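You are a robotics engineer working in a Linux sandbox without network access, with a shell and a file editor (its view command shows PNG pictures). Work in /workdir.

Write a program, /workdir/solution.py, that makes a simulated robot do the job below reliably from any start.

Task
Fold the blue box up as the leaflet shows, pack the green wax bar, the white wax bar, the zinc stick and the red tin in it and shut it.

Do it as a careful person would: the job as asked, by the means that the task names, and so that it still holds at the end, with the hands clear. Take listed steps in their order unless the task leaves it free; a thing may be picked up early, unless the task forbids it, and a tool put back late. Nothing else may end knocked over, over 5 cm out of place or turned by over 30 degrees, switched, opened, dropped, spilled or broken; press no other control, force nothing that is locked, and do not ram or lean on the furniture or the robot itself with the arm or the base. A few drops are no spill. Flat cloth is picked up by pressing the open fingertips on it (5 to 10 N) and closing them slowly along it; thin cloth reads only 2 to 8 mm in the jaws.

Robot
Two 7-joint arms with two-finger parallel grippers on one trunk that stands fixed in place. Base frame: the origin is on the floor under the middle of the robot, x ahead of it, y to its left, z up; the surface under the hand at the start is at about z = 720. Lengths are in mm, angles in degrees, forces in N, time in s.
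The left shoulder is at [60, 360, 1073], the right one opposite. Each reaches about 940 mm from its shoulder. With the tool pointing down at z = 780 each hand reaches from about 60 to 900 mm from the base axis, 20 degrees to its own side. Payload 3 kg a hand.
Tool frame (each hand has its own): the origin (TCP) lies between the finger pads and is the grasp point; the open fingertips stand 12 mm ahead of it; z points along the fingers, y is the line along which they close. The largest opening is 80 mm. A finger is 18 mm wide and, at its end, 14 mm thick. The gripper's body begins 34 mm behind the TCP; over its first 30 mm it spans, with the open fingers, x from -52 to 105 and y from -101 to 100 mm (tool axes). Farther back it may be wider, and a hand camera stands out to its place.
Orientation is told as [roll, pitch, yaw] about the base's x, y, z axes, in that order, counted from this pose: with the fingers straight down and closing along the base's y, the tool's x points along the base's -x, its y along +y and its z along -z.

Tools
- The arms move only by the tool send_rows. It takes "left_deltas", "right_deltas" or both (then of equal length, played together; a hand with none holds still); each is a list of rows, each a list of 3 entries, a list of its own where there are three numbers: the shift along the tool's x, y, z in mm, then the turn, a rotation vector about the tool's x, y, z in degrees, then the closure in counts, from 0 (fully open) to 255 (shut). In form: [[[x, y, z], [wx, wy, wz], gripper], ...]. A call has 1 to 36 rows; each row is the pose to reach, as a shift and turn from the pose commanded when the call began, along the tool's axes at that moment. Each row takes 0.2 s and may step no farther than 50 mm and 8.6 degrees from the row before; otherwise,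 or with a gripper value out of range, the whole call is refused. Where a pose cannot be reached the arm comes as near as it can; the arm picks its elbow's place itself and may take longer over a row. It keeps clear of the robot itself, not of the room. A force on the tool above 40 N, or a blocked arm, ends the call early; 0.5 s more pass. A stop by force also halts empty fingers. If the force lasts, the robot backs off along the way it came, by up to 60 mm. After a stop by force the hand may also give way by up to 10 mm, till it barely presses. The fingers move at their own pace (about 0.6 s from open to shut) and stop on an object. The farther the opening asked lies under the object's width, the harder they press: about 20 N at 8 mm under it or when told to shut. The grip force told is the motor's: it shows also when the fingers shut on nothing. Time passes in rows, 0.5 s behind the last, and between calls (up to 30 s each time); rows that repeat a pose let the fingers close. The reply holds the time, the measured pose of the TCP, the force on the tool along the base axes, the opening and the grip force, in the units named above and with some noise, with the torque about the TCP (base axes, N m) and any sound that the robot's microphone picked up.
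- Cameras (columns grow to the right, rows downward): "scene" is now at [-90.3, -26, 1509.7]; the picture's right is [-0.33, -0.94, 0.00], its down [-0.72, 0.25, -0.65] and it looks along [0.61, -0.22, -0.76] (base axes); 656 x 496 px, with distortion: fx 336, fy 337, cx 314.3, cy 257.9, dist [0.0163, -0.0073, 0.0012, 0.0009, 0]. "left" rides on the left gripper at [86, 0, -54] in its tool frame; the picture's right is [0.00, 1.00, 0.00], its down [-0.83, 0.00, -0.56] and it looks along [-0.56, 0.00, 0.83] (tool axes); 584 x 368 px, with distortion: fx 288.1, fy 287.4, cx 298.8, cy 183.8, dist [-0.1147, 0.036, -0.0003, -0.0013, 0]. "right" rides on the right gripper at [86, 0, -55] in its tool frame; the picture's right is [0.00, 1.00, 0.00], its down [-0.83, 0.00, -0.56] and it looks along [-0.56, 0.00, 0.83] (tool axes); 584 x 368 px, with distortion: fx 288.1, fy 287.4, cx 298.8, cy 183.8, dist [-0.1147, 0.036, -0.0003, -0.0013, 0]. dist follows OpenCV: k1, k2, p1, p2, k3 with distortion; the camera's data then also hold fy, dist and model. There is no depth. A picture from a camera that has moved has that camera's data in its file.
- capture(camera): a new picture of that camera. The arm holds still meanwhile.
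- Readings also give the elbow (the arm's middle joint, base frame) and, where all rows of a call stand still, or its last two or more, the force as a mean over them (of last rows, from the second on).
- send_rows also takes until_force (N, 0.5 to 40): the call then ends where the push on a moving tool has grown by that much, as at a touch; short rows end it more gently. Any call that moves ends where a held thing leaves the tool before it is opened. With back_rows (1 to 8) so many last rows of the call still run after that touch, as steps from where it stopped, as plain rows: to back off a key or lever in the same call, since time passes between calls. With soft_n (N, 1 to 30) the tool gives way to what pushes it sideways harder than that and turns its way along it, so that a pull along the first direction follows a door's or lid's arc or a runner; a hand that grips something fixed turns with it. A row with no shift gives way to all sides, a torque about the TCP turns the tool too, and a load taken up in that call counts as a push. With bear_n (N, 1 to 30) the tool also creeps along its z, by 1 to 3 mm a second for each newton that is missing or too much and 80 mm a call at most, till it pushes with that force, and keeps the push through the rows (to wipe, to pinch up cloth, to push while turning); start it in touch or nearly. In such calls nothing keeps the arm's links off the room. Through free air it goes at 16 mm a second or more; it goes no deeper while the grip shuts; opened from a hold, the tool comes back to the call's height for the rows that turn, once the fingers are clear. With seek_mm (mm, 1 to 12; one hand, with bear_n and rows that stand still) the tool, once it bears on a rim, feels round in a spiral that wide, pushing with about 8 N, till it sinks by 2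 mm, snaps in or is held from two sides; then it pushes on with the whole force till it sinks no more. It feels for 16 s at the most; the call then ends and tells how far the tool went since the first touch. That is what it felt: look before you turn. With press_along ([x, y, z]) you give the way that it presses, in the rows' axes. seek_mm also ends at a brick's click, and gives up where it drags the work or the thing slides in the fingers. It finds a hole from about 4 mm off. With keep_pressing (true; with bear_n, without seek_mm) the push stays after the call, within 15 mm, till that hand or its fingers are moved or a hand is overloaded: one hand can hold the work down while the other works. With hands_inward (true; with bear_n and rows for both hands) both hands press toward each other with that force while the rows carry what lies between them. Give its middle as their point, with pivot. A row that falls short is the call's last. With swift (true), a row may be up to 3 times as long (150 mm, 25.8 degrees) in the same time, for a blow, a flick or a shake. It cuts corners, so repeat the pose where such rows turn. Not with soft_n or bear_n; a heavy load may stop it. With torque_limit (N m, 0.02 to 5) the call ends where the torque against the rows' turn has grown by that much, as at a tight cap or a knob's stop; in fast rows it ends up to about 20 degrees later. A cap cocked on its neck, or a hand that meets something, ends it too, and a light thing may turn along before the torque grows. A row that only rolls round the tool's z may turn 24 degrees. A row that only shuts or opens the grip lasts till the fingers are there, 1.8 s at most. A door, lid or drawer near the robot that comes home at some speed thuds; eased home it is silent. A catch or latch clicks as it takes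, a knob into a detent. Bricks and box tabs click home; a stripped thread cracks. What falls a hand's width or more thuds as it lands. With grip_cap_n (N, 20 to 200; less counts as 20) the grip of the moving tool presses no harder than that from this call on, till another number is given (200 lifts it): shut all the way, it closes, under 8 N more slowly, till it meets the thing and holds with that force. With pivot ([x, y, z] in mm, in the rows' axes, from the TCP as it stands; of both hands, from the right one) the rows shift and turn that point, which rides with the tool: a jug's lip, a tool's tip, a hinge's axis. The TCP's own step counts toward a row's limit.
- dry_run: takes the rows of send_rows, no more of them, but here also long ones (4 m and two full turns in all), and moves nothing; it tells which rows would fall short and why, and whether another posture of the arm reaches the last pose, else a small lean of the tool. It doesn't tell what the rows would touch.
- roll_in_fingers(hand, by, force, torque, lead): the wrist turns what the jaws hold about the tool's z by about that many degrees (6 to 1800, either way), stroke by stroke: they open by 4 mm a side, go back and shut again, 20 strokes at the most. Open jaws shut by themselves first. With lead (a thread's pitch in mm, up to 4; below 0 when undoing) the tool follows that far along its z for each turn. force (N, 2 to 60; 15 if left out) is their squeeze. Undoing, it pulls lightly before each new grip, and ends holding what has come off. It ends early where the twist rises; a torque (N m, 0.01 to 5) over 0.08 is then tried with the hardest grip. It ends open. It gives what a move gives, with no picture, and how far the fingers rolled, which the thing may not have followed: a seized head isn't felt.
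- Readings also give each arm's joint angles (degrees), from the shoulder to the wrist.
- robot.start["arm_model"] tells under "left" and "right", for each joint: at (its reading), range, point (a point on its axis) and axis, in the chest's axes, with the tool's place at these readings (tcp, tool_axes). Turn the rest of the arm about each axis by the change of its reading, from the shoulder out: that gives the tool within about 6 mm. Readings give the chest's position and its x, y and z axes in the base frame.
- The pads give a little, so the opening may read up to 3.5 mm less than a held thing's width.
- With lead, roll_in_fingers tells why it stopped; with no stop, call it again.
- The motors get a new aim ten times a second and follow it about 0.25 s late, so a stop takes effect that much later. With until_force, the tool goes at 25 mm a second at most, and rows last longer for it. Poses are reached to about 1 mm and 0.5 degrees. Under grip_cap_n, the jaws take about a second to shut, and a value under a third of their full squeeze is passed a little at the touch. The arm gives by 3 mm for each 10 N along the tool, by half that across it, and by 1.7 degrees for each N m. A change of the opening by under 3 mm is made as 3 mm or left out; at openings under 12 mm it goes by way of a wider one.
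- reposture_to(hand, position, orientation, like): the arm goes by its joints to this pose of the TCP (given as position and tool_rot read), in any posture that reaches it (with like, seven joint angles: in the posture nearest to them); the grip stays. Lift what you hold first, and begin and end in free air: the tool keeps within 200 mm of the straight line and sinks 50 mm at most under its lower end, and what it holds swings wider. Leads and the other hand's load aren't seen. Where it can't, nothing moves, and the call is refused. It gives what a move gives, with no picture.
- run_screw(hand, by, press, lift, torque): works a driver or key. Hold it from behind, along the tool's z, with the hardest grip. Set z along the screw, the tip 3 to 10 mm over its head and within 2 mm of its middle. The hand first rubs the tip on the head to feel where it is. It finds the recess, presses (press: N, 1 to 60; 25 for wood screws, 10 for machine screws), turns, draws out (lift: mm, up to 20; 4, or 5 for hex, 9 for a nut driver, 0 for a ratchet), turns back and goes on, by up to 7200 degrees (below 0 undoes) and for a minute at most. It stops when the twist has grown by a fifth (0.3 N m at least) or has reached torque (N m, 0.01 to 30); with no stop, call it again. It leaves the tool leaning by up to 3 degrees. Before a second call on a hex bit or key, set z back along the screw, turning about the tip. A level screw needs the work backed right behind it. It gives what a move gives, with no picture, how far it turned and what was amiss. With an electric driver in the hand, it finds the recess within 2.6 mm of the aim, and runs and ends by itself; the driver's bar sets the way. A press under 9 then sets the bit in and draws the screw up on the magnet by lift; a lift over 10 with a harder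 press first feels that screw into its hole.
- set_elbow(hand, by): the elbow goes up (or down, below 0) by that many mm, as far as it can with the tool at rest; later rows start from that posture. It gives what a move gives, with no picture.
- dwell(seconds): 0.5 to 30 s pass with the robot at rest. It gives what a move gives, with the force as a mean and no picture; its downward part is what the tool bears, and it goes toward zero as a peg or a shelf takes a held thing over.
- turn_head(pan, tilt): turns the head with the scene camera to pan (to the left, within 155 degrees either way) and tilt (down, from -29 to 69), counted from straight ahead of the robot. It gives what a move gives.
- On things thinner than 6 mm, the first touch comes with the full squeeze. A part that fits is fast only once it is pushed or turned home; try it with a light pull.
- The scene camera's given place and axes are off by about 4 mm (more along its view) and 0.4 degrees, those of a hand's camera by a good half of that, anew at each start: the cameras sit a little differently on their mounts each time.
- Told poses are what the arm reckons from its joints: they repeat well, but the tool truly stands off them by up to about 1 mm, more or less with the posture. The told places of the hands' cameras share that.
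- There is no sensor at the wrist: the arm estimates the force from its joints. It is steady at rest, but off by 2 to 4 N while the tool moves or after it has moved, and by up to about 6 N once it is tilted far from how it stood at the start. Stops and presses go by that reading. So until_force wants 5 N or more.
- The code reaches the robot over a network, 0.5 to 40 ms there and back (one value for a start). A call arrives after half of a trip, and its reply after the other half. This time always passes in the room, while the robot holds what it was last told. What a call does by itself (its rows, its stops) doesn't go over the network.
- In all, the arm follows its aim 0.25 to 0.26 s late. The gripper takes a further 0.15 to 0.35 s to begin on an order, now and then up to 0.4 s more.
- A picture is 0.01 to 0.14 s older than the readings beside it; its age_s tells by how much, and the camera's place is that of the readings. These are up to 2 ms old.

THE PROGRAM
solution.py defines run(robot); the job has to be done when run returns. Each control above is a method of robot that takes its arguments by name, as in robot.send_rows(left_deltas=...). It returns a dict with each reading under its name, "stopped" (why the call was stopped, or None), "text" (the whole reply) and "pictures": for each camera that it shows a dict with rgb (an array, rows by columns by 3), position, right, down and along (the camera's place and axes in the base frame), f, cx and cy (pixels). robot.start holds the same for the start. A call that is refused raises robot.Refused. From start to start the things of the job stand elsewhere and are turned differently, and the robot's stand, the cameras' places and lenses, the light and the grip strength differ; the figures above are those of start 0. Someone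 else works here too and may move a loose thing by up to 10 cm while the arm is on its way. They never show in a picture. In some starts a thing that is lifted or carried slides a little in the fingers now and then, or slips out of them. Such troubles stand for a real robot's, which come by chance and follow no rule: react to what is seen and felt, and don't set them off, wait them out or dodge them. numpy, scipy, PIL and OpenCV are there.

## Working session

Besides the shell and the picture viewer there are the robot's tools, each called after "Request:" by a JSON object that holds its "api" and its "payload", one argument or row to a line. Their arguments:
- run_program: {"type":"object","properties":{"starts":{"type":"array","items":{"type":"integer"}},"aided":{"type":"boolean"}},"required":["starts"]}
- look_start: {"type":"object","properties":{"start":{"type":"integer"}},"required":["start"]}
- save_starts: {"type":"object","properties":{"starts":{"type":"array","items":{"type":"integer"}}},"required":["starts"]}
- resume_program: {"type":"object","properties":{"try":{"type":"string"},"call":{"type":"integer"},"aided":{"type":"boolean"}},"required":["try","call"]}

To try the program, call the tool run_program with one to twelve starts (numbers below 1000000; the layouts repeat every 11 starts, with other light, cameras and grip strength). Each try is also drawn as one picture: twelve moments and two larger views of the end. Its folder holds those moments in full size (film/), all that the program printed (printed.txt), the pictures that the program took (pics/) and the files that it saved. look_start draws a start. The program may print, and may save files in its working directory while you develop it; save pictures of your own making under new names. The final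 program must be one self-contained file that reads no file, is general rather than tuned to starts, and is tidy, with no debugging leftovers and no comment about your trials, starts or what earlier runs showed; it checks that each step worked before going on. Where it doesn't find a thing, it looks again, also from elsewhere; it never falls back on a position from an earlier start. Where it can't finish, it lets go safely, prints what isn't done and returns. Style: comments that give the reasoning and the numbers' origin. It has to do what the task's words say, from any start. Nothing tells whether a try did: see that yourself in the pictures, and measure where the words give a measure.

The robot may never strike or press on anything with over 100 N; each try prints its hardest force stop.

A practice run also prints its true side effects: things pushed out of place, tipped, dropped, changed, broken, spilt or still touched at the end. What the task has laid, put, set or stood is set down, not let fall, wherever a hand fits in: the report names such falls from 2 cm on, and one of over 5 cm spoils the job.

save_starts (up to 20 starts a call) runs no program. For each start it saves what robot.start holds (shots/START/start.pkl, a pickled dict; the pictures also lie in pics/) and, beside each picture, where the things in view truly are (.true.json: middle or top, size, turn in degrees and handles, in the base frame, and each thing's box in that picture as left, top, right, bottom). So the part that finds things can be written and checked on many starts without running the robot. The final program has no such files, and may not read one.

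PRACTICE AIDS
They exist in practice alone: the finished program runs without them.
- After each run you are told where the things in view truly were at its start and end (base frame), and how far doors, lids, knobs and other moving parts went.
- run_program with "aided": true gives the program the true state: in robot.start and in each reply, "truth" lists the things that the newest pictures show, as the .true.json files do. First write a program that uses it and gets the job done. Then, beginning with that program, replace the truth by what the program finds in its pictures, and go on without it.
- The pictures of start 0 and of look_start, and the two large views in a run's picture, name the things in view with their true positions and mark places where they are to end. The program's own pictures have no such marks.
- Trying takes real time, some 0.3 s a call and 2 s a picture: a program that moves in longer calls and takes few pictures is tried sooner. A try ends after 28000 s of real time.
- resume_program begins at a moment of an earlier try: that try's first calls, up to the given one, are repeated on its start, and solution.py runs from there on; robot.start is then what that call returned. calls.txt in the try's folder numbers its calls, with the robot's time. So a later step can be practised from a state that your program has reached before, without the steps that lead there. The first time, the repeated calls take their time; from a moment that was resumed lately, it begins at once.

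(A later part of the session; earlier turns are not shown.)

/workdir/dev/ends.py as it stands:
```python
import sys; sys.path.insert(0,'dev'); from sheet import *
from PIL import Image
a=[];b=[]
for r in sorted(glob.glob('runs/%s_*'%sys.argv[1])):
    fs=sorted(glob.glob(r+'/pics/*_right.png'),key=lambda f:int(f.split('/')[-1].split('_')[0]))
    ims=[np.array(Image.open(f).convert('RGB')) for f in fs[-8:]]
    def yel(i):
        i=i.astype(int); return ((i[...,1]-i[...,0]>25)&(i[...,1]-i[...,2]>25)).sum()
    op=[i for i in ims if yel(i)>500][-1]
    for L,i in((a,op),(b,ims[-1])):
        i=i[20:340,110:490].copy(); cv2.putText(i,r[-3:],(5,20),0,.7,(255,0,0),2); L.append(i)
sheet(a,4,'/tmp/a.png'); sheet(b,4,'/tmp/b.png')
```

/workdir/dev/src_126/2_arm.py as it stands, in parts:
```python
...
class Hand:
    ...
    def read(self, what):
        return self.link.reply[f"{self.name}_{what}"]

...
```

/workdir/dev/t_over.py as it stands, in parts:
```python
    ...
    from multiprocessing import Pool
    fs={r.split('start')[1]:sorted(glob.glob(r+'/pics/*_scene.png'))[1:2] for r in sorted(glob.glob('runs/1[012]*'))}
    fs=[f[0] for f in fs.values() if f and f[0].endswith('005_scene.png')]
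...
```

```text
truly, at the end (base frame, mm): blue box middle [553.0, -202.0, 721.0], turned -166.0 degrees; green wax bar middle [602.0, -179.0, 735.0], turned 104.0 degrees; blue box inside top [553.0, -203.0, 723.0], turned -166.0 degrees; white wax bar middle [500.0, -202.0, 735.0], turned 104.0 degrees; blue box lid middle [554.0, -209.0, 760.0], turned to 93.5 degrees (shut 90.0, open 0.0); blue box left back ear middle [636.0, -250.0, 741.0], turned to 89.4 degrees (shut 90.0, open 0.0); blue box back wall middle [569.0, -270.0, 741.0], turned to 86.8 degrees (shut 90.0, open 0.0); blue box left lid wing middle [638.0, -186.0, 746.0], turned to 92.0 degrees (shut 90.0, open 0.0); blue box left side middle [642.0, -180.0, 741.0], turned to 89.1 degrees (shut 90.0, open 0.0); blue box wall top middle [537.0, -138.0, 761.0], turned to 88.6 degrees (shut 90.0, open 0.0); blue box right back ear middle [501.0, -282.0, 741.0], turned to 89.8 degrees (shut 90.0, open 0.0); blue box lid flap middle [539.0, -146.0, 744.0], turned to 85.7 degrees (shut 90.0, open 0.0); blue box inner wall middle [538.0, -141.0, 742.0], turned to 90.4 degrees (shut 90.0, open 0.0); blue box left front ear middle [603.0, -122.0, 741.0], turned to 89.5 degrees (shut 90.0, open 0.0); blue box right lid wing middle [469.0, -227.0, 746.0], turned to 89.9 degrees (shut 90.0, open 0.0); blue box front wall middle [536.0, -134.0, 741.0], turned to 89.2 degrees (shut 90.0, open 0.0)
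truly, parts that move: blue box left front ear turns from 90 (shut) to 0 (open) degrees: 0 at the start, -30 to 151.4 on the way, 89.5 at the end; blue box left side turns from 90 (shut) to 0 (open) degrees: 0 at the start, 0 to 148.8 on the way, 89.1 at the end; blue box right front ear turns from 90 (shut) to 0 (open) degrees: 0 at the start, -24.5 to 147.8 on the way, 89.5 at the end; blue box left back ear turns from 90 (shut) to 0 (open) degrees: 0 at the start, -30.7 to 157.8 on the way, 89.4 at the end; blue box inner wall turns from 90 (shut) to 0 (open) degrees: 0 at the start, -0.6 to 103.4 on the way, 90.4 at the end; blue box right side turns from 90 (shut) to 0 (open) degrees: 0 at the start, 0 to 146.6 on the way, 89 at the end; blue box wall top turns from 90 (shut) to 0 (open) degrees: -0 at the start, -0 to 98.5 on the way, 88.6 at the end; blue box front wall turns from 90 (shut) to 0 (open) degrees: -0 at the start, -0.1 to 90.9 on the way, 89.2 at the end
The box is folded, packed and shut.

start 2129: the program ran to its end; ended at 1292 s after 696 calls; force stops 0; side effects: none; picture: runs/134_start2129/film.png
truly, at the start (base frame, mm): blue box middle [588.0, -295.0, 721.0], turned -81.0 degrees; green wax bar middle [639.0, -18.0, 732.0], turned -118.0 degrees; blue box inside top [589.0, -295.0, 723.0], turned -81.0 degrees; white wax bar middle [547.0, -70.0, 732.0], turned -98.0 degrees; zinc stick middle [562.0, -560.0, 733.0], turned -168.0 degrees; red tin middle [760.0, -494.0, 731.0], turned -66.0 degrees; blue box right front ear middle [516.0, -419.0, 721.0], turned to 0.0 degrees (shut 90.0, open 0.0); blue box inner wall middle [455.0, -316.0, 721.0], turned to -0.0 degrees (shut 90.0, open 0.0); blue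 box right side middle [605.0, -405.0, 721.0], turned to 0.0 degrees (shut 90.0, open 0.0); blue box wall top middle [478.0, -312.0, 721.0], turned to -0.0 degrees (shut 90.0, open 0.0); blue box front wall middle [500.0, -309.0, 721.0], turned to -0.0 degrees (shut 90.0, open 0.0); blue box left back ear middle [657.0, -172.0, 721.0], turned to 0.0 degrees (shut 90.0, open 0.0); blue box right back ear middle [692.0, -391.0, 721.0], turned to 0.0 degrees (shut 90.0, open 0.0); blue box left side middle [570.0, -185.0, 721.0], turned to 0.0 degrees (shut 90.0, open 0.0); blue box left lid wing middle [744.0, -167.0, 721.0], turned to 0.0 degrees (shut 90.0, open 0.0); blue box left front ear middle [482.0, -200.0, 721.0], turned to 0.0 degrees (shut 90.0, open 0.0)
truly, at the end (base frame, mm): blue box middle [566.0, -189.0, 721.0], turned -172.0 degrees; green wax bar middle [616.0, -171.0, 735.0], turned -82.0 degrees; blue box inside top [566.0, -191.0, 723.0], turned -172.0 degrees; white wax bar middle [513.0, -187.0, 735.0], turned -82.0 degrees; red tin middle [565.0, -178.0, 734.0], turned -37.0 degrees; blue box lid middle [567.0, -196.0, 760.0], turned to 93.4 degrees (shut 90.0, open 0.0); blue box left back ear middle [644.0, -245.0, 741.0], turned to 89.3 degrees (shut 90.0, open 0.0); blue box back wall middle [576.0, -259.0, 741.0], turned to 86.7 degrees (shut 90.0, open 0.0); blue box left lid wing middle [652.0, -181.0, 746.0], turned to 92.5 degrees (shut 90.0, open 0.0); blue box left side middle [656.0, -176.0, 741.0], turned to 90.0 degrees (shut 90.0, open 0.0); blue box wall top middle [556.0, -124.0, 761.0], turned to 88.1 degrees (shut 90.0, open 0.0); blue box right back ear middle [506.0, -264.0, 741.0], turned to 89.2 degrees (shut 90.0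, open 0.0); blue box lid flap middle [558.0, -132.0, 745.0], turned to 85.8 degrees (shut 90.0, open 0.0); blue box inner wall middle [557.0, -127.0, 742.0], turned to 90.9 degrees (shut 90.0, open 0.0); blue box right lid wing middle [480.0, -206.0, 746.0], turned to 89.4 degrees (shut 90.0, open 0.0); blue box front wall middle [556.0, -120.0, 741.0], turned to 89.2 degrees (shut 90.0, open 0.0)
truly, parts that move: blue box right front ear turns from 90 (shut) to 0 (open) degrees: 0 at the start, -22.7 to 150.4 on the way, 89.5 at the end; blue box inner wall turns from 90 (shut) to 0 (open) degrees: -0 at the start, -0.1 to 105.1 on the way, 90.9 at the end; blue box right side turns from 90 (shut) to 0 (open) degrees: 0 at the start, 0 to 146 on the way, 89 at the end; blue box wall top turns from 90 (shut) to 0 (open) degrees: -0 at the start, -0.8 to 97.6 on the way, 88.1 at the end; blue box front wall turns from 90 (shut) to 0 (open) degrees: -0 at the start, -0.1 to 91.2 on the way, 89.2 at the end; blue box left back ear turns from 90 (shut) to 0 (open) degrees: 0 at the start, -39.6 to 156.7 on the way, 89.3 at the end; blue box right back ear turns from 90 (shut) to 0 (open) degrees: 0 at the start, -23.1 to 158.9 on the way, 89.2 at the end; blue box left side turns from 90 (shut) to 0 (open) degrees: 0 at the start, 0 to 151 on the way, 90 at the end
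The box is folded, packed and shut.

start 2114: the program ran to its end; ended at 1259 s after 669 calls; force stops 0; side effects: none; picture: runs/134_start2114/film.png
truly, at the start (base frame, mm): blue box middle [616.0, -223.0, 721.0], turned -62.0 degrees; green wax bar middle [422.0, -23.0, 732.0], turned 138.0 degrees; blue box inside top [617.0, -222.0, 723.0], turned -62.0 degrees; white wax bar middle [563.0, -27.0, 732.0], turned 36.0 degrees; zinc stick middle [600.0, -482.0, 733.0], turned -62.0 degrees; red tin middle [665.0, -444.0, 731.0], turned 94.0 degrees; blue box left back ear middle [641.0, -83.0, 721.0], turned to 0.0 degrees (shut 90.0, open 0.0); blue box left side middle [564.0, -124.0, 721.0], turned to 0.0 degrees (shut 90.0, open 0.0); blue box left lid wing middle [722.0, -51.0, 721.0], turned to 0.0 degrees (shut 90.0, open 0.0); blue box right front ear middle [588.0, -363.0, 721.0], turned to 0.0 degrees (shut 90.0, open 0.0); blue box inner wall middle [497.0, -285.0, 721.0], turned to 0.0 degrees (shut 90.0, open 0.0); blue box wall top middle [517.0, -275.0, 721.0], turned to -0.0 degrees (shut 90.0, open 0.0); blue box left front ear middle [484.0, -167.0, 721.0], turned to 0.0 degrees (shut 90.0, open 0.0); blue box front wall middle [537.0, -264.0, 721.0], turned to -0.0 degrees (shut 90.0, open 0.0); blue box back wall middle [694.0, -181.0, 721.0], turned to -0.0 degrees (shut 90.0, open 0.0); blue box right side middle [668.0, -321.0, 721.0], turned to 0.0 degrees (shut 90.0, open 0.0)
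truly, at the end (base frame, mm): blue box middle [533.0, -201.0, 721.0], turned -164.0 degrees; green wax bar middle [580.0, -177.0, 735.0], turned 106.0 degrees; blue box inside top [533.0, -203.0, 723.0], turned -164.0 degrees; white wax bar middle [481.0, -207.0, 735.0], turned 106.0 degrees; blue box lid middle [535.0, -208.0, 760.0], turned to 93.7 degrees (shut 90.0, open 0.0); blue box left back ear middle [618.0, -245.0, 741.0], turned to 89.3 degrees (shut 90.0, open 0.0); blue box back wall middle [553.0, -269.0, 741.0], turned to 86.8 degrees (shut 90.0, open 0.0); blue box left lid wing middle [617.0, -182.0, 745.0], turned to 94.3 degrees (shut 90.0, open 0.0); blue box left side middle [621.0, -176.0, 741.0], turned to 89.8 degrees (shut 90.0, open 0.0); blue box wall top middle [515.0, -138.0, 761.0], turned to 88.0 degrees (shut 90.0, open 0.0); blue box right back ear middle [485.0, -284.0, 741.0], turned to 89.2 degrees (shut 90.0, open 0.0); blue box lid flap middle [517.0, -146.0, 744.0], turned to 85.5 degrees (shut 90.0, open 0.0); blue box inner wall middle [516.0, -141.0, 742.0], turned to 90.9 degrees (shut 90.0, open 0.0); blue box left front ear middle [579.0, -119.0, 741.0], turned to 89.5 degrees (shut 90.0, open 0.0); blue box right lid wing middle [451.0, -230.0, 745.0], turned to 89.2 degrees (shut 90.0, open 0.0); blue box front wall middle [514.0, -135.0, 741.0], turned to 89.2 degrees (shut 90.0, open 0.0)
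truly, parts that move: blue box left back ear turns from 90 (shut) to 0 (open) degrees: 0 at the start, -45.6 to 156.8 on the way, 89.3 at the end; blue box left side turns from 90 (shut) to 0 (open) degrees: 0 at the start, 0 to 152.7 on the way, 89.8 at the end; blue box left lid wing turns from 90 (shut) to 0 (open) degrees: 0 at the start, 0 to 159.6 on the way, 94.3 at the end; blue box right front ear turns from 90 (shut) to 0 (open) degrees: 0 at the start, -27.9 to 150.4 on the way, 89.5 at the end; blue box inner wall turns from 90 (shut) to 0 (open) degrees: 0 at the start, -0.6 to 110.7 on the way, 90.9 at the end; blue box wall top turns from 90 (shut) to 0 (open) degrees: -0 at the start, -0 to 98.4 on the way, 88 at the end; blue box left front ear turns from 90 (shut) to 0 (open) degrees: 0 at the start, -45 to 152.9 on the way, 89.5 at the end; blue box front wall turns from 90 (shut) to 0 (open) degrees: -0 at the start, -0.1 to 91.7 on the way, 89.2 at the end
The box is folded, packed and shut.

start 2150: the program ran to its end; ended at 1361 s after 709 calls; force stops 0; side effects: none; picture: runs/134_start2150/film.png
truly, at the start (base frame, mm): blue box middle [623.0, -259.0, 721.0], turned -90.0 degrees; green wax bar middle [567.0, 66.0, 732.0], turned 90.0 degrees; blue box inside top [624.0, -259.0, 723.0], turned -90.0 degrees; white wax bar middle [502.0, -65.0, 732.0], turned 173.0 degrees; zinc stick middle [599.0, -562.0, 733.0], turned -116.0 degrees; red tin middle [683.0, -492.0, 731.0], turned -135.0 degrees; leaflet middle [710.0, 154.0, 853.0], turned -79.0 degrees; blue box left side middle [623.0, -148.0, 721.0], turned to 0.0 degrees (shut 90.0, open 0.0); blue box right front ear middle [533.0, -370.0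, 721.0], turned to 0.0 degrees (shut 90.0, open 0.0); blue box left front ear middle [533.0, -148.0, 721.0], turned to 0.0 degrees (shut 90.0, open 0.0); blue box left back ear middle [711.0, -148.0, 721.0], turned to 0.0 degrees (shut 90.0, open 0.0); blue box inner wall middle [489.0, -259.0, 721.0], turned to 0.0 degrees (shut 90.0, open 0.0); blue box wall top middle [511.0, -259.0, 721.0], turned to -0.0 degrees (shut 90.0, open 0.0); blue box front wall middle [534.0, -259.0, 721.0], turned to -0.0 degrees (shut 90.0, open 0.0); blue box right side middle [623.0, -370.0, 721.0], turned to 0.0 degrees (shut 90.0, open 0.0); blue box left lid wing middle [797.0, -158.0, 721.0], turned to 0.0 degrees (shut 90.0, open 0.0)
truly, at the end (base frame, mm): blue box middle [550.0, -212.0, 721.0], turned -168.0 degrees; green wax bar middle [600.0, -191.0, 735.0], turned 102.0 degrees; blue box inside top [550.0, -214.0, 723.0], turned -168.0 degrees; white wax bar middle [497.0, -212.0, 735.0], turned 102.0 degrees; blue box lid middle [551.0, -219.0, 760.0], turned to 93.5 degrees (shut 90.0, open 0.0); blue box left back ear middle [631.0, -262.0, 741.0], turned to 89.2 degrees (shut 90.0, open 0.0); blue box back wall middle [564.0, -281.0, 741.0], turned to 86.8 degrees (shut 90.0, open 0.0); blue box left lid wing middle [635.0, -199.0, 746.0], turned to 92.6 degrees (shut 90.0, open 0.0); blue box left side middle [639.0, -193.0, 741.0], turned to 89.4 degrees (shut 90.0, open 0.0); blue box wall top middle [536.0, -148.0, 761.0], turned to 87.7 degrees (shut 90.0, open 0.0); blue box right back ear middle [495.0, -291.0, 741.0], turned to 89.2 degrees (shut 90.0, open 0.0); blue box lid flap middle [538.0, -156.0, 745.0], turned to 85.7 degrees (shut 90.0, open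 0.0); blue box inner wall middle [537.0, -151.0, 742.0], turned to 91.3 degrees (shut 90.0, open 0.0); blue box left front ear middle [602.0, -134.0, 741.0], turned to 89.5 degrees (shut 90.0, open 0.0); blue box right lid wing middle [465.0, -235.0, 746.0], turned to 89.4 degrees (shut 90.0, open 0.0); blue box front wall middle [535.0, -144.0, 741.0], turned to 89.2 degrees (shut 90.0, open 0.0)
truly, parts that move: blue box left side turns from 90 (shut) to 0 (open) degrees: 0 at the start, 0 to 150.5 on the way, 89.4 at the end; blue box right front ear turns from 90 (shut) to 0 (open) degrees: 0 at the start, -21.3 to 150.1 on the way, 89.5 at the end; blue box left front ear turns from 90 (shut) to 0 (open) degrees: 0 at the start, -37.1 to 150.7 on the way, 89.5 at the end; blue box left back ear turns from 90 (shut) to 0 (open) degrees: 0 at the start, -37.7 to 157.9 on the way, 89.2 at the end; blue box inner wall turns from 90 (shut) to 0 (open) degrees: 0 at the start, -0.9 to 108.7 on the way, 91.3 at the end; blue box wall top turns from 90 (shut) to 0 (open) degrees: -0 at the start, -0.3 to 98.5 on the way, 87.7 at the end; blue box front wall turns from 90 (shut) to 0 (open) degrees: -0 at the start, -0.1 to 90.8 on the way, 89.2 at the end; blue box right side turns from 90 (shut) to 0 (open) degrees: 0 at the start, 0 to 145.5 on the way, 89 at the end
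The box is folded, packed and shut.

start 2075: the program ran to its end; ended at 1263 s after 668 calls; force stops 0; side effects: none; picture: runs/134_start2075/film.png
truly, at the start (base frame, mm): blue box middle [628.0, -283.0, 721.0], turned -91.0 degrees; green wax bar middle [508.0, -56.0, 732.0], turned -62.0 degrees; blue box inside top [629.0, -283.0, 723.0], turned -91.0 degrees; white wax bar middle [599.0, 6.0, 732.0], turned 4.0 degrees; zinc stick middle [561.0, -485.0, 733.0], turned 80.0 degrees; red tin middle [762.0, -463.0, 731.0], turned 30.0 degrees; blue box right front ear middle [536.0, -393.0, 721.0], turned to 0.0 degrees (shut 90.0, open 0.0); blue box right side middle [626.0, -395.0, 721.0], turned to 0.0 degrees (shut 90.0, open 0.0); blue box left front ear middle [540.0, -171.0, 721.0], turned to 0.0 degrees (shut 90.0, open 0.0); blue box wall top middle [516.0, -282.0, 721.0], turned to -0.0 degrees (shut 90.0, open 0.0); blue box front wall middle [539.0, -282.0, 721.0], turned to -0.0 degrees (shut 90.0, open 0.0); blue box inner wall middle [494.0, -281.0, 721.0], turned to 0.0 degrees (shut 90.0, open 0.0); blue box right back ear middle [714.0, -396.0, 721.0], turned to 0.0 degrees (shut 90.0, open 0.0); blue box left side middle [630.0, -172.0, 721.0], turned to 0.0 degrees (shut 90.0, open 0.0); blue box back wall middle [716.0, -285.0, 721.0], turned to -0.0 degrees (shut 90.0, open 0.0); blue box left back ear middle [718.0, -174.0, 721.0], turned to 0.0 degrees (shut 90.0, open 0.0)
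truly, at the end (base frame, mm): blue box middle [544.0, -214.0, 721.0], turned -166.0 degrees; green wax bar middle [593.0, -192.0, 735.0], turned -76.0 degrees; blue box inside top [544.0, -216.0, 723.0], turned -166.0 degrees; white wax bar middle [491.0, -218.0, 735.0], turned -76.0 degrees; red tin middle [543.0, -204.0, 734.0], turned 62.0 degrees; blue box lid middle [545.0, -221.0, 760.0], turned to 93.8 degrees (shut 90.0, open 0.0); blue box left back ear middle [627.0, -262.0, 741.0], turned to 89.3 degrees (shut 90.0, open 0.0); blue box back wall middle [561.0, -283.0, 741.0], turned to 86.8 degrees (shut 90.0, open 0.0); blue box left lid wing middle [628.0, -198.0, 745.0], turned to 92.9 degrees (shut 90.0, open 0.0); blue box left side middle [632.0, -192.0, 741.0], turned to 90.0 degrees (shut 90.0, open 0.0); blue box wall top middle [527.0, -150.0, 761.0], turned to 87.3 degrees (shut 90.0, open 0.0); blue box right back ear middle [492.0, -295.0, 741.0], turned to 89.2 degrees (shut 90.0, open 0.0); blue box lid flap middle [530.0, -158.0, 744.0], turned to 85.4 degrees (shut 90.0, open 0.0); blue box inner wall middle [528.0, -154.0, 742.0], turned to 91.6 degrees (shut 90.0, open 0.0); blue box left front ear middle [593.0, -134.0, 741.0], turned to 89.5 degrees (shut 90.0, open 0.0); blue box right lid wing middle [460.0, -240.0, 745.0], turned to 89.8 degrees (shut 90.0, open 0.0)
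truly, parts that move: blue box right front ear turns from 90 (shut) to 0 (open) degrees: 0 at the start, -24.5 to 148.5 on the way, 89.5 at the end; blue box right side turns from 90 (shut) to 0 (open) degrees: 0 at the start, 0 to 146.7 on the way, 89.1 at the end; blue box left front ear turns from 90 (shut) to 0 (open) degrees: 0 at the start, -48 to 149.6 on the way, 89.5 at the end; blue box wall top turns from 90 (shut) to 0 (open) degrees: -0 at the start, -0 to 98.5 on the way, 87.3 at the end; blue box front wall turns from 90 (shut) to 0 (open) degrees: -0 at the start, -0.1 to 91.7 on the way, 89.2 at the end; blue box inner wall turns from 90 (shut) to 0 (open) degrees: 0 at the start, -0.5 to 110.1 on the way, 91.6 at the end; blue box right back ear turns from 90 (shut) to 0 (open) degrees: 0 at the start, -25 to 157.9 on the way, 89.2 at the end; blue box left side turns from 90 (shut) to 0 (open) degrees: 0 at the start, 0 to 153.5 on the way, 90 at the end
The box is folded, packed and shut.

start 2066: the program ran to its end; ended at 1405 s after 732 calls; force stops 0; side effects: none; picture: runs/134_start2066/film.png
truly, at the start (base frame, mm): blue box middle [463.0, -449.0, 721.0], turned -60.0 degrees; green wax bar middle [517.0, -91.0, 732.0], turned -121.0 degrees; blue box inside top [465.0, -448.0, 723.0], turned -60.0 degrees; white wax bar middle [526.0, -208.0, 732.0], turned -75.0 degrees; zinc stick middle [601.0, -627.0, 733.0], turned 60.0 degrees; red tin middle [497.0, -765.0, 731.0], turned -70.0 degrees; blue box front wall middle [386.0, -493.0, 721.0], turned to -0.0 degrees (shut 90.0, open 0.0); blue box right side middle [519.0, -545.0, 721.0], turned to 0.0 degrees (shut 90.0, open 0.0); blue box wall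 top middle [366.0, -505.0, 721.0], turned to -0.0 degrees (shut 90.0, open 0.0); blue box right front ear middle [441.0, -590.0, 721.0], turned to 0.0 degrees (shut 90.0, open 0.0); blue box inner wall middle [347.0, -516.0, 721.0], turned to -0.0 degrees (shut 90.0, open 0.0); blue box back wall middle [540.0, -404.0, 721.0], turned to -0.0 degrees (shut 90.0, open 0.0); blue box right back ear middle [595.0, -500.0, 721.0], turned to 0.0 degrees (shut 90.0, open 0.0); blue box left side middle [407.0, -353.0, 721.0], turned to 0.0 degrees (shut 90.0, open 0.0); blue box left front ear middle [330.0, -398.0, 721.0], turned to -0.0 degrees (shut 90.0, open 0.0); blue box left back ear middle [484.0, -309.0, 721.0], turned to 0.0 degrees (shut 90.0, open 0.0)
truly, at the end (base frame, mm): blue box middle [503.0, -246.0, 721.0], turned -165.0 degrees; green wax bar middle [553.0, -224.0, 735.0], turned -75.0 degrees; blue box inside top [504.0, -248.0, 723.0], turned -165.0 degrees; white wax bar middle [451.0, -250.0, 735.0], turned -75.0 degrees; blue box lid middle [505.0, -253.0, 760.0], turned to 93.7 degrees (shut 90.0, open 0.0); blue box left back ear middle [587.0, -293.0, 741.0], turned to 89.2 degrees (shut 90.0, open 0.0); blue box back wall middle [521.0, -314.0, 741.0], turned to 86.8 degrees (shut 90.0, open 0.0); blue box left lid wing middle [588.0, -229.0, 745.0], turned to 93.4 degrees (shut 90.0, open 0.0); blue box left side middle [592.0, -223.0, 741.0], turned to 89.6 degrees (shut 90.0, open 0.0); blue box wall top middle [487.0, -183.0, 761.0], turned to 88.4 degrees (shut 90.0, open 0.0); blue box right back ear middle [453.0, -328.0, 741.0], turned to 89.2 degrees (shut 90.0, open 0.0); blue box lid flap middle [489.0, -191.0, 744.0], turned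 to 85.5 degrees (shut 90.0, open 0.0); blue box inner wall middle [488.0, -186.0, 742.0], turned to 90.5 degrees (shut 90.0, open 0.0); blue box right lid wing middle [421.0, -273.0, 745.0], turned to 89.9 degrees (shut 90.0, open 0.0); blue box front wall middle [486.0, -179.0, 741.0], turned to 89.2 degrees (shut 90.0, open 0.0); blue box right side middle [415.0, -270.0, 741.0], turned to 89.1 degrees (shut 90.0, open 0.0)
truly, parts that move: blue box front wall turns from 90 (shut) to 0 (open) degrees: -0 at the start, -0.1 to 91.7 on the way, 89.2 at the end; blue box right side turns from 90 (shut) to 0 (open) degrees: 0 at the start, 0 to 147.6 on the way, 89.1 at the end; blue box wall top turns from 90 (shut) to 0 (open) degrees: -0 at the start, -0 to 98.5 on the way, 88.4 at the end; blue box right front ear turns from 90 (shut) to 0 (open) degrees: 0 at the start, -27.5 to 150.7 on the way, 89.5 at the end; blue box inner wall turns from 90 (shut) to 0 (open) degrees: -0 at the start, -0.4 to 105 on the way, 90.5 at the end; blue box back wall turns from 90 (shut) to 0 (open) degrees: -0 at the start, -0.5 to 90.8 on the way, 86.8 at the end; blue box right back ear turns from 90 (shut) to 0 (open) degrees: 0 at the start, -27.8 to 155.6 on the way, 89.2 at the end; blue box left side turns from 90 (shut) to 0 (open) degrees: 0 at the start, 0 to 149.5 on the way, 89.6 at the end
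Sliding the box: stopped in row 19 (right hand): the force on the tool changed by as much as was asked; the commanded pose now lies on the row's line, as far along as the tool got
Getting the red tin out of the way: stopped in row 4 (right hand): the held thing left the tool; the commanded pose is now the measured one
The box is folded, packed and shut.

start 2014: the program ran to its end; ended at 1425 s after 731 calls; force stops 0; side effects: none; picture: runs/134_start2014/film.png
truly, at the start (base frame, mm): blue box middle [539.0, -422.0, 721.0], turned -114.0 degrees; green wax bar middle [469.0, -183.0, 732.0], turned 96.0 degrees; blue box inside top [541.0, -423.0, 723.0], turned -114.0 degrees; white wax bar middle [499.0, -59.0, 732.0], turned -29.0 degrees; zinc stick middle [477.0, -640.0, 733.0], turned 130.0 degrees; red tin middle [586.0, -694.0, 731.0], turned -2.0 degrees; blue box right front ear middle [412.0, -487.0, 721.0], turned to 0.0 degrees (shut 90.0, open 0.0); blue box right side middle [494.0, -523.0, 721.0], turned to 0.0 degrees (shut 90.0, open 0.0); blue box front wall middle [458.0, -386.0, 721.0], turned to -0.0 degrees (shut 90.0, open 0.0); blue box wall top middle [437.0, -376.0, 721.0], turned to -0.0 degrees (shut 90.0, open 0.0); blue box inner wall middle [417.0, -367.0, 721.0], turned to 0.0 degrees (shut 90.0, open 0.0); blue box right back ear middle [575.0, -559.0, 721.0], turned to 0.0 degrees (shut 90.0, open 0.0); leaflet middle [766.0, -5.0, 853.0], turned -91.0 degrees; blue box left front ear middle [502.0, -284.0, 721.0], turned to 0.0 degrees (shut 90.0, open 0.0); blue box back wall middle [620.0, -458.0, 721.0], turned to -0.0 degrees (shut 90.0, open 0.0); blue box right lid wing middle [658.0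, -586.0, 721.0], turned to 0.0 degrees (shut 90.0, open 0.0)
truly, at the end (base frame, mm): blue box middle [517.0, -231.0, 721.0], turned -171.0 degrees; green wax bar middle [569.0, -212.0, 735.0], turned 99.0 degrees; blue box inside top [517.0, -233.0, 723.0], turned -171.0 degrees; white wax bar middle [465.0, -228.0, 735.0], turned -81.0 degrees; blue box lid middle [518.0, -238.0, 760.0], turned to 93.7 degrees (shut 90.0, open 0.0); blue box left back ear middle [596.0, -285.0, 741.0], turned to 89.2 degrees (shut 90.0, open 0.0); blue box back wall middle [528.0, -300.0, 741.0], turned to 86.8 degrees (shut 90.0, open 0.0); blue box left lid wing middle [603.0, -222.0, 745.0], turned to 92.4 degrees (shut 90.0, open 0.0); blue box left side middle [608.0, -217.0, 741.0], turned to 89.4 degrees (shut 90.0, open 0.0); blue box wall top middle [507.0, -166.0, 761.0], turned to 89.3 degrees (shut 90.0, open 0.0); blue box lid flap middle [508.0, -174.0, 744.0], turned to 85.5 degrees (shut 90.0, open 0.0); blue box inner wall middle [507.0, -170.0, 741.0], turned to 89.6 degrees (shut 90.0, open 0.0); blue box left front ear middle [573.0, -155.0, 741.0], turned to 89.5 degrees (shut 90.0, open 0.0); blue box right lid wing middle [432.0, -249.0, 745.0], turned to 89.6 degrees (shut 90.0, open 0.0); blue box front wall middle [506.0, -163.0, 741.0], turned to 89.2 degrees (shut 90.0, open 0.0); blue box right side middle [427.0, -245.0, 741.0], turned to 89.7 degrees (shut 90.0, open 0.0)
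truly, parts that move: blue box right front ear turns from 90 (shut) to 0 (open) degrees: 0 at the start, -28.3 to 149.9 on the way, 89.5 at the end; blue box right side turns from 90 (shut) to 0 (open) degrees: 0 at the start, 0 to 148.3 on the way, 89.7 at the end; blue box front wall turns from 90 (shut) to 0 (open) degrees: -0 at the start, -0.1 to 91.6 on the way, 89.2 at the end; blue box wall top turns from 90 (shut) to 0 (open) degrees: -0 at the start, -0 to 98.5 on the way, 89.3 at the end; blue box inner wall turns from 90 (shut) to 0 (open) degrees: 0 at the start, -0.1 to 104.7 on the way, 89.6 at the end; blue box right back ear turns from 90 (shut) to 0 (open) degrees: 0 at the start, -29 to 156.4 on the way, 89.2 at the end; blue box left front ear turns from 90 (shut) to 0 (open) degrees: 0 at the start, -59.2 to 153.4 on the way, 89.5 at the end; blue box back wall turns from 90 (shut) to 0 (open) degrees: -0 at the start, -0.5 to 90.8 on the way, 86.8 at the end
The box is folded, packed and shut.
```

```bash
cd /workdir && python3 dev/ends.py 134 && grep -n "def start_fold" -A 95 src/5_fold.py; for s in 273 2004; do grep -n -i "stop\|force" runs/134_start$s/calls.txt | head -5; done
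```

```text
Traceback (most recent call last):
  File "/workdir/dev/ends.py", line 9, in <module>
    op=[i for i in ims if yel(i)>500][-1]
       ~~~~~~~~~~~~~~~~~~~~~~~~~~~~~~^^^^
IndexError: list index out of range
```

View /tmp/a.png

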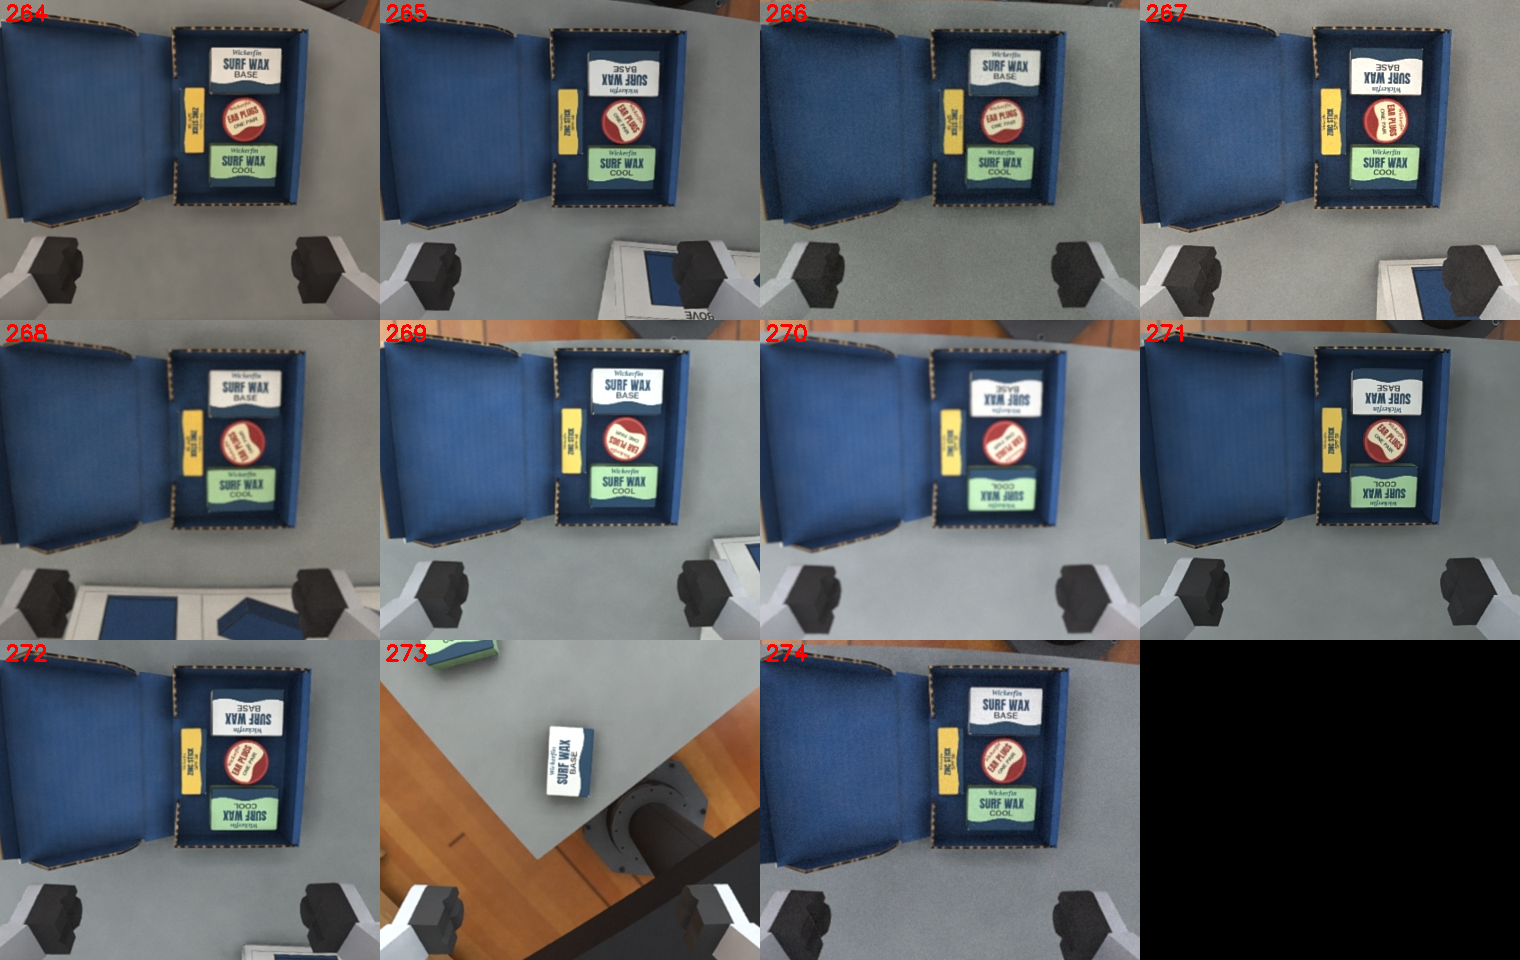

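```bash
cd /workdir && python3 - <<'E'
s=open('dev/ends.py').read()
s=s.replace("op=[i for i in ims if yel(i)>500][-1]","op=ims[-2]").replace("r[-3:]","r.split('start')[1]")
open('dev/ends.py','w').write(s)
E
python3 dev/ends.py 134; grep -n "def start_fold" -A 100 src/5_fold.py; for s in 273 2004; do grep -n -i "stop\|force" runs/134_start$s/calls.txt | head -5; done
```

```text
3:def start_fold(hand, box, name, along, camera_side, extra=0.0):
4-    """Bend a flat panel to 40 degrees, so that it rests at about 20 and a finger gets under it.
5-
6-    The inner finger pins the neighbouring panel to the table. The outer finger's pad
7-    bites the free edge, and the hand rocks about the inner fingertip. The 20 N bite
8-    would drag that fingertip, so the arm presses hard and also pulls inward, as far
9-    as the table's friction allows. Tells whether the edge stayed on the pad.
10-    """
11-    panel, press, pull = PANELS[name], 28, 6
12-    out, width = box.axes @ panel.out, panel.width + extra
13-    axis, R = np.cross(out, Z), upright(camera_side)
14-    pivot = box.at(*(panel.hinge + along)[:2], CARD) + (panel.width - 75 - FINGER) * out
15-    ray = pivot[:2] - SHOULDER[hand.name]
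16-    level = -1.6  # the tilt with one fingertip on the card and one on the table
17-    offset = np.zeros(3)  # the command's lead over the true pose: it makes the forces
18-
19-    def pose(jaw, tilt, outward=0.0, up=0.0, load=0.0):
20-        # The fingertip's rounded corner lets the hand sink as it tilts.
21-        p = pivot + offset + outward * out + (up - 1.5 * ramp(tilt, 0, 8)) * Z
22-        p += rot(axis, tilt) @ ((FINGER + jaw / 2) * out + TIP * Z)
23-        # The wrist yields 1.7 degrees a N m to the off-centre load, and more toward the shoulder.
24-        lever = jaw / 2 - 12 + FINGER * ramp(tilt, -1, 3) - 15 * out[:2] @ ray / norm(ray)
25-        return p, rot(axis, tilt + 1.7e-3 * load * lever) @ R
26-
27-    def correction(down=press, inward=pull):
28-        return GIVE * (hand.force() - down * Z - inward * out)
29-
30-    # The outer fingertip comes down beside the edge and skims up to it, 1.2 mm over the table.
31-    skim = (75 + FINGER) * sin(3) + 1.2 - CARD
32-    hand.fly(*pose(75, -3, 7), 75)
33-    hand.move(*pose(75, -3, 7, skim + 5), hold=3)
34-    hand.tare()
35-    way = [pose(75, -3, 7, skim), pose(75, -3, -2, skim), pose(75, level, -2, -1.5)]
36-    offset -= 2 * out + 6 * Z
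37-    hand.path([*way, pose(75, level, load=press / 2)], step=2.5, turn=0.7, hold=2)
38-    for _ in range(3):
39-        offset += correction()
40-        hand.move(*pose(75, level, load=press), step=3, hold=2)
41-        if norm(correction()) < 1:
42-            break
43-    if hand.point(TIP * Z)[2] > TABLE + CARD + 4:
44-        raise Mishap("the fingers did not come down on flat card")
45-    # The jaws follow the edge like a spring. They close by 5 of the 7 mm asked, so the bite
46-    # fades before the steep panel can lever the inner finger loose.
47-    jaw = 74
48-    for _ in range(2):
49-        hand.move(*pose(jaw, level, load=press), jaw - 7, hold=1, grip_cap_n=20)
50-        slid, jaw = jaw - hand.read("gripper_width"), hand.read("gripper_width")
51-        pivot += slid * out
52-        if slid < 2.5:
53-            break
54-    note(hand, "bite")  # DEV
55-    offset += 0.6 * correction(press - 1)
56-    to_crease = jaw + 1.2 + FINGER - width  # the pad gives 1.2
57-    for angles in np.array_split(np.linspace(2, 40, 18), 3):
58-        way = []
59-        for angle in angles:
60-            # The pad's end rolls from the cut edge's middle to its lower corner.
61-            edge = np.array([to_crease + width * cos(angle) + CARD / 2 * sin(angle),
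62-                             width * sin(angle) - CARD / 2 * (cos(angle) + ramp(angle, 17, 0))])
63-            jaw, tilt = norm(edge) - FINGER, bearing(edge)
64-            way.append(pose(jaw, tilt, load=press))
65-        hand.path(way, hold=2)
66-        offset += 0.8 * correction(press - 2)
67-    hand.dwell(5.5)
68-    held = hand.read("gripper_force") > 2
69-    note(hand, "lifted %d" % held)  # DEV
70-    # Jaws that move under the full press jolt the arm; with none, they shoot the blank away.
71-    offset += GIVE * (pull - 2) * out
72-    offset[2] *= 0.4
73-    hand.move(*pose(jaw, tilt, load=press / 2), step=3, hold=1)
74-    hand.move(*pose(jaw + 2, tilt, load=press / 2), hand.read("gripper_width") + 3, hold=2)
75-    offset[2] = 0
76-    hand.path([pose(jaw + 2, tilt, up=2), pose(jaw + 2, tilt, 8, 5)], step=4)
77-    hand.rise(100)
78-    return held
79-
80-
81-def push_over(hand, box, name, along, camera_side, final):
82-    """Sweep a started panel over to that angle with the back of the shut fingers.
83-
84-    The other hand holds the blank. It takes about 5 N, and up to 18 N for a side
85-    wall whose ears come down on their neighbours.
86-    """
87-    panel = PANELS[name]
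88-    out, width, hinge = box.axes @ panel.out, panel.width, box.at(*panel.hinge + along)
89-    # Leaning out eases the start; under the flap it would lift the lid instead.
90-    leans = [3, 3, 3, 0] if name == "lid flap" else [9, 13, 13, 0]
91-
92-    def pose(angle, gap=0):
93-        lean = np.interp(angle, [15, 35, 60, 84], leans)
94-        if angle <= 80:  # the finger's back bears on the panel's edge
95-            outward = width * cos(angle) - 1 - 2 * ramp(angle, 80, 60)  # the arm gives
96-            up = max(lean / 2 - 0.5, width * sin(angle) - min(12, angle / 4))
97-        else:  # its corner bears on the panel's face
98-            lever = width - np.interp(angle, [95, 130], [13, 8])
99-            outward = lever * cos(angle) + 0.5 * sin(angle)
100-            up = lever * sin(angle) - CARD / 2 * cos(angle)
101-        turn = rot(np.cross(Z, out), lean)
102-        corner = hinge + (outward + gap) * out + up * Z
103-        return corner + turn @ (FINGER * out + TIP * Z), turn @ upright(camera_side)
```

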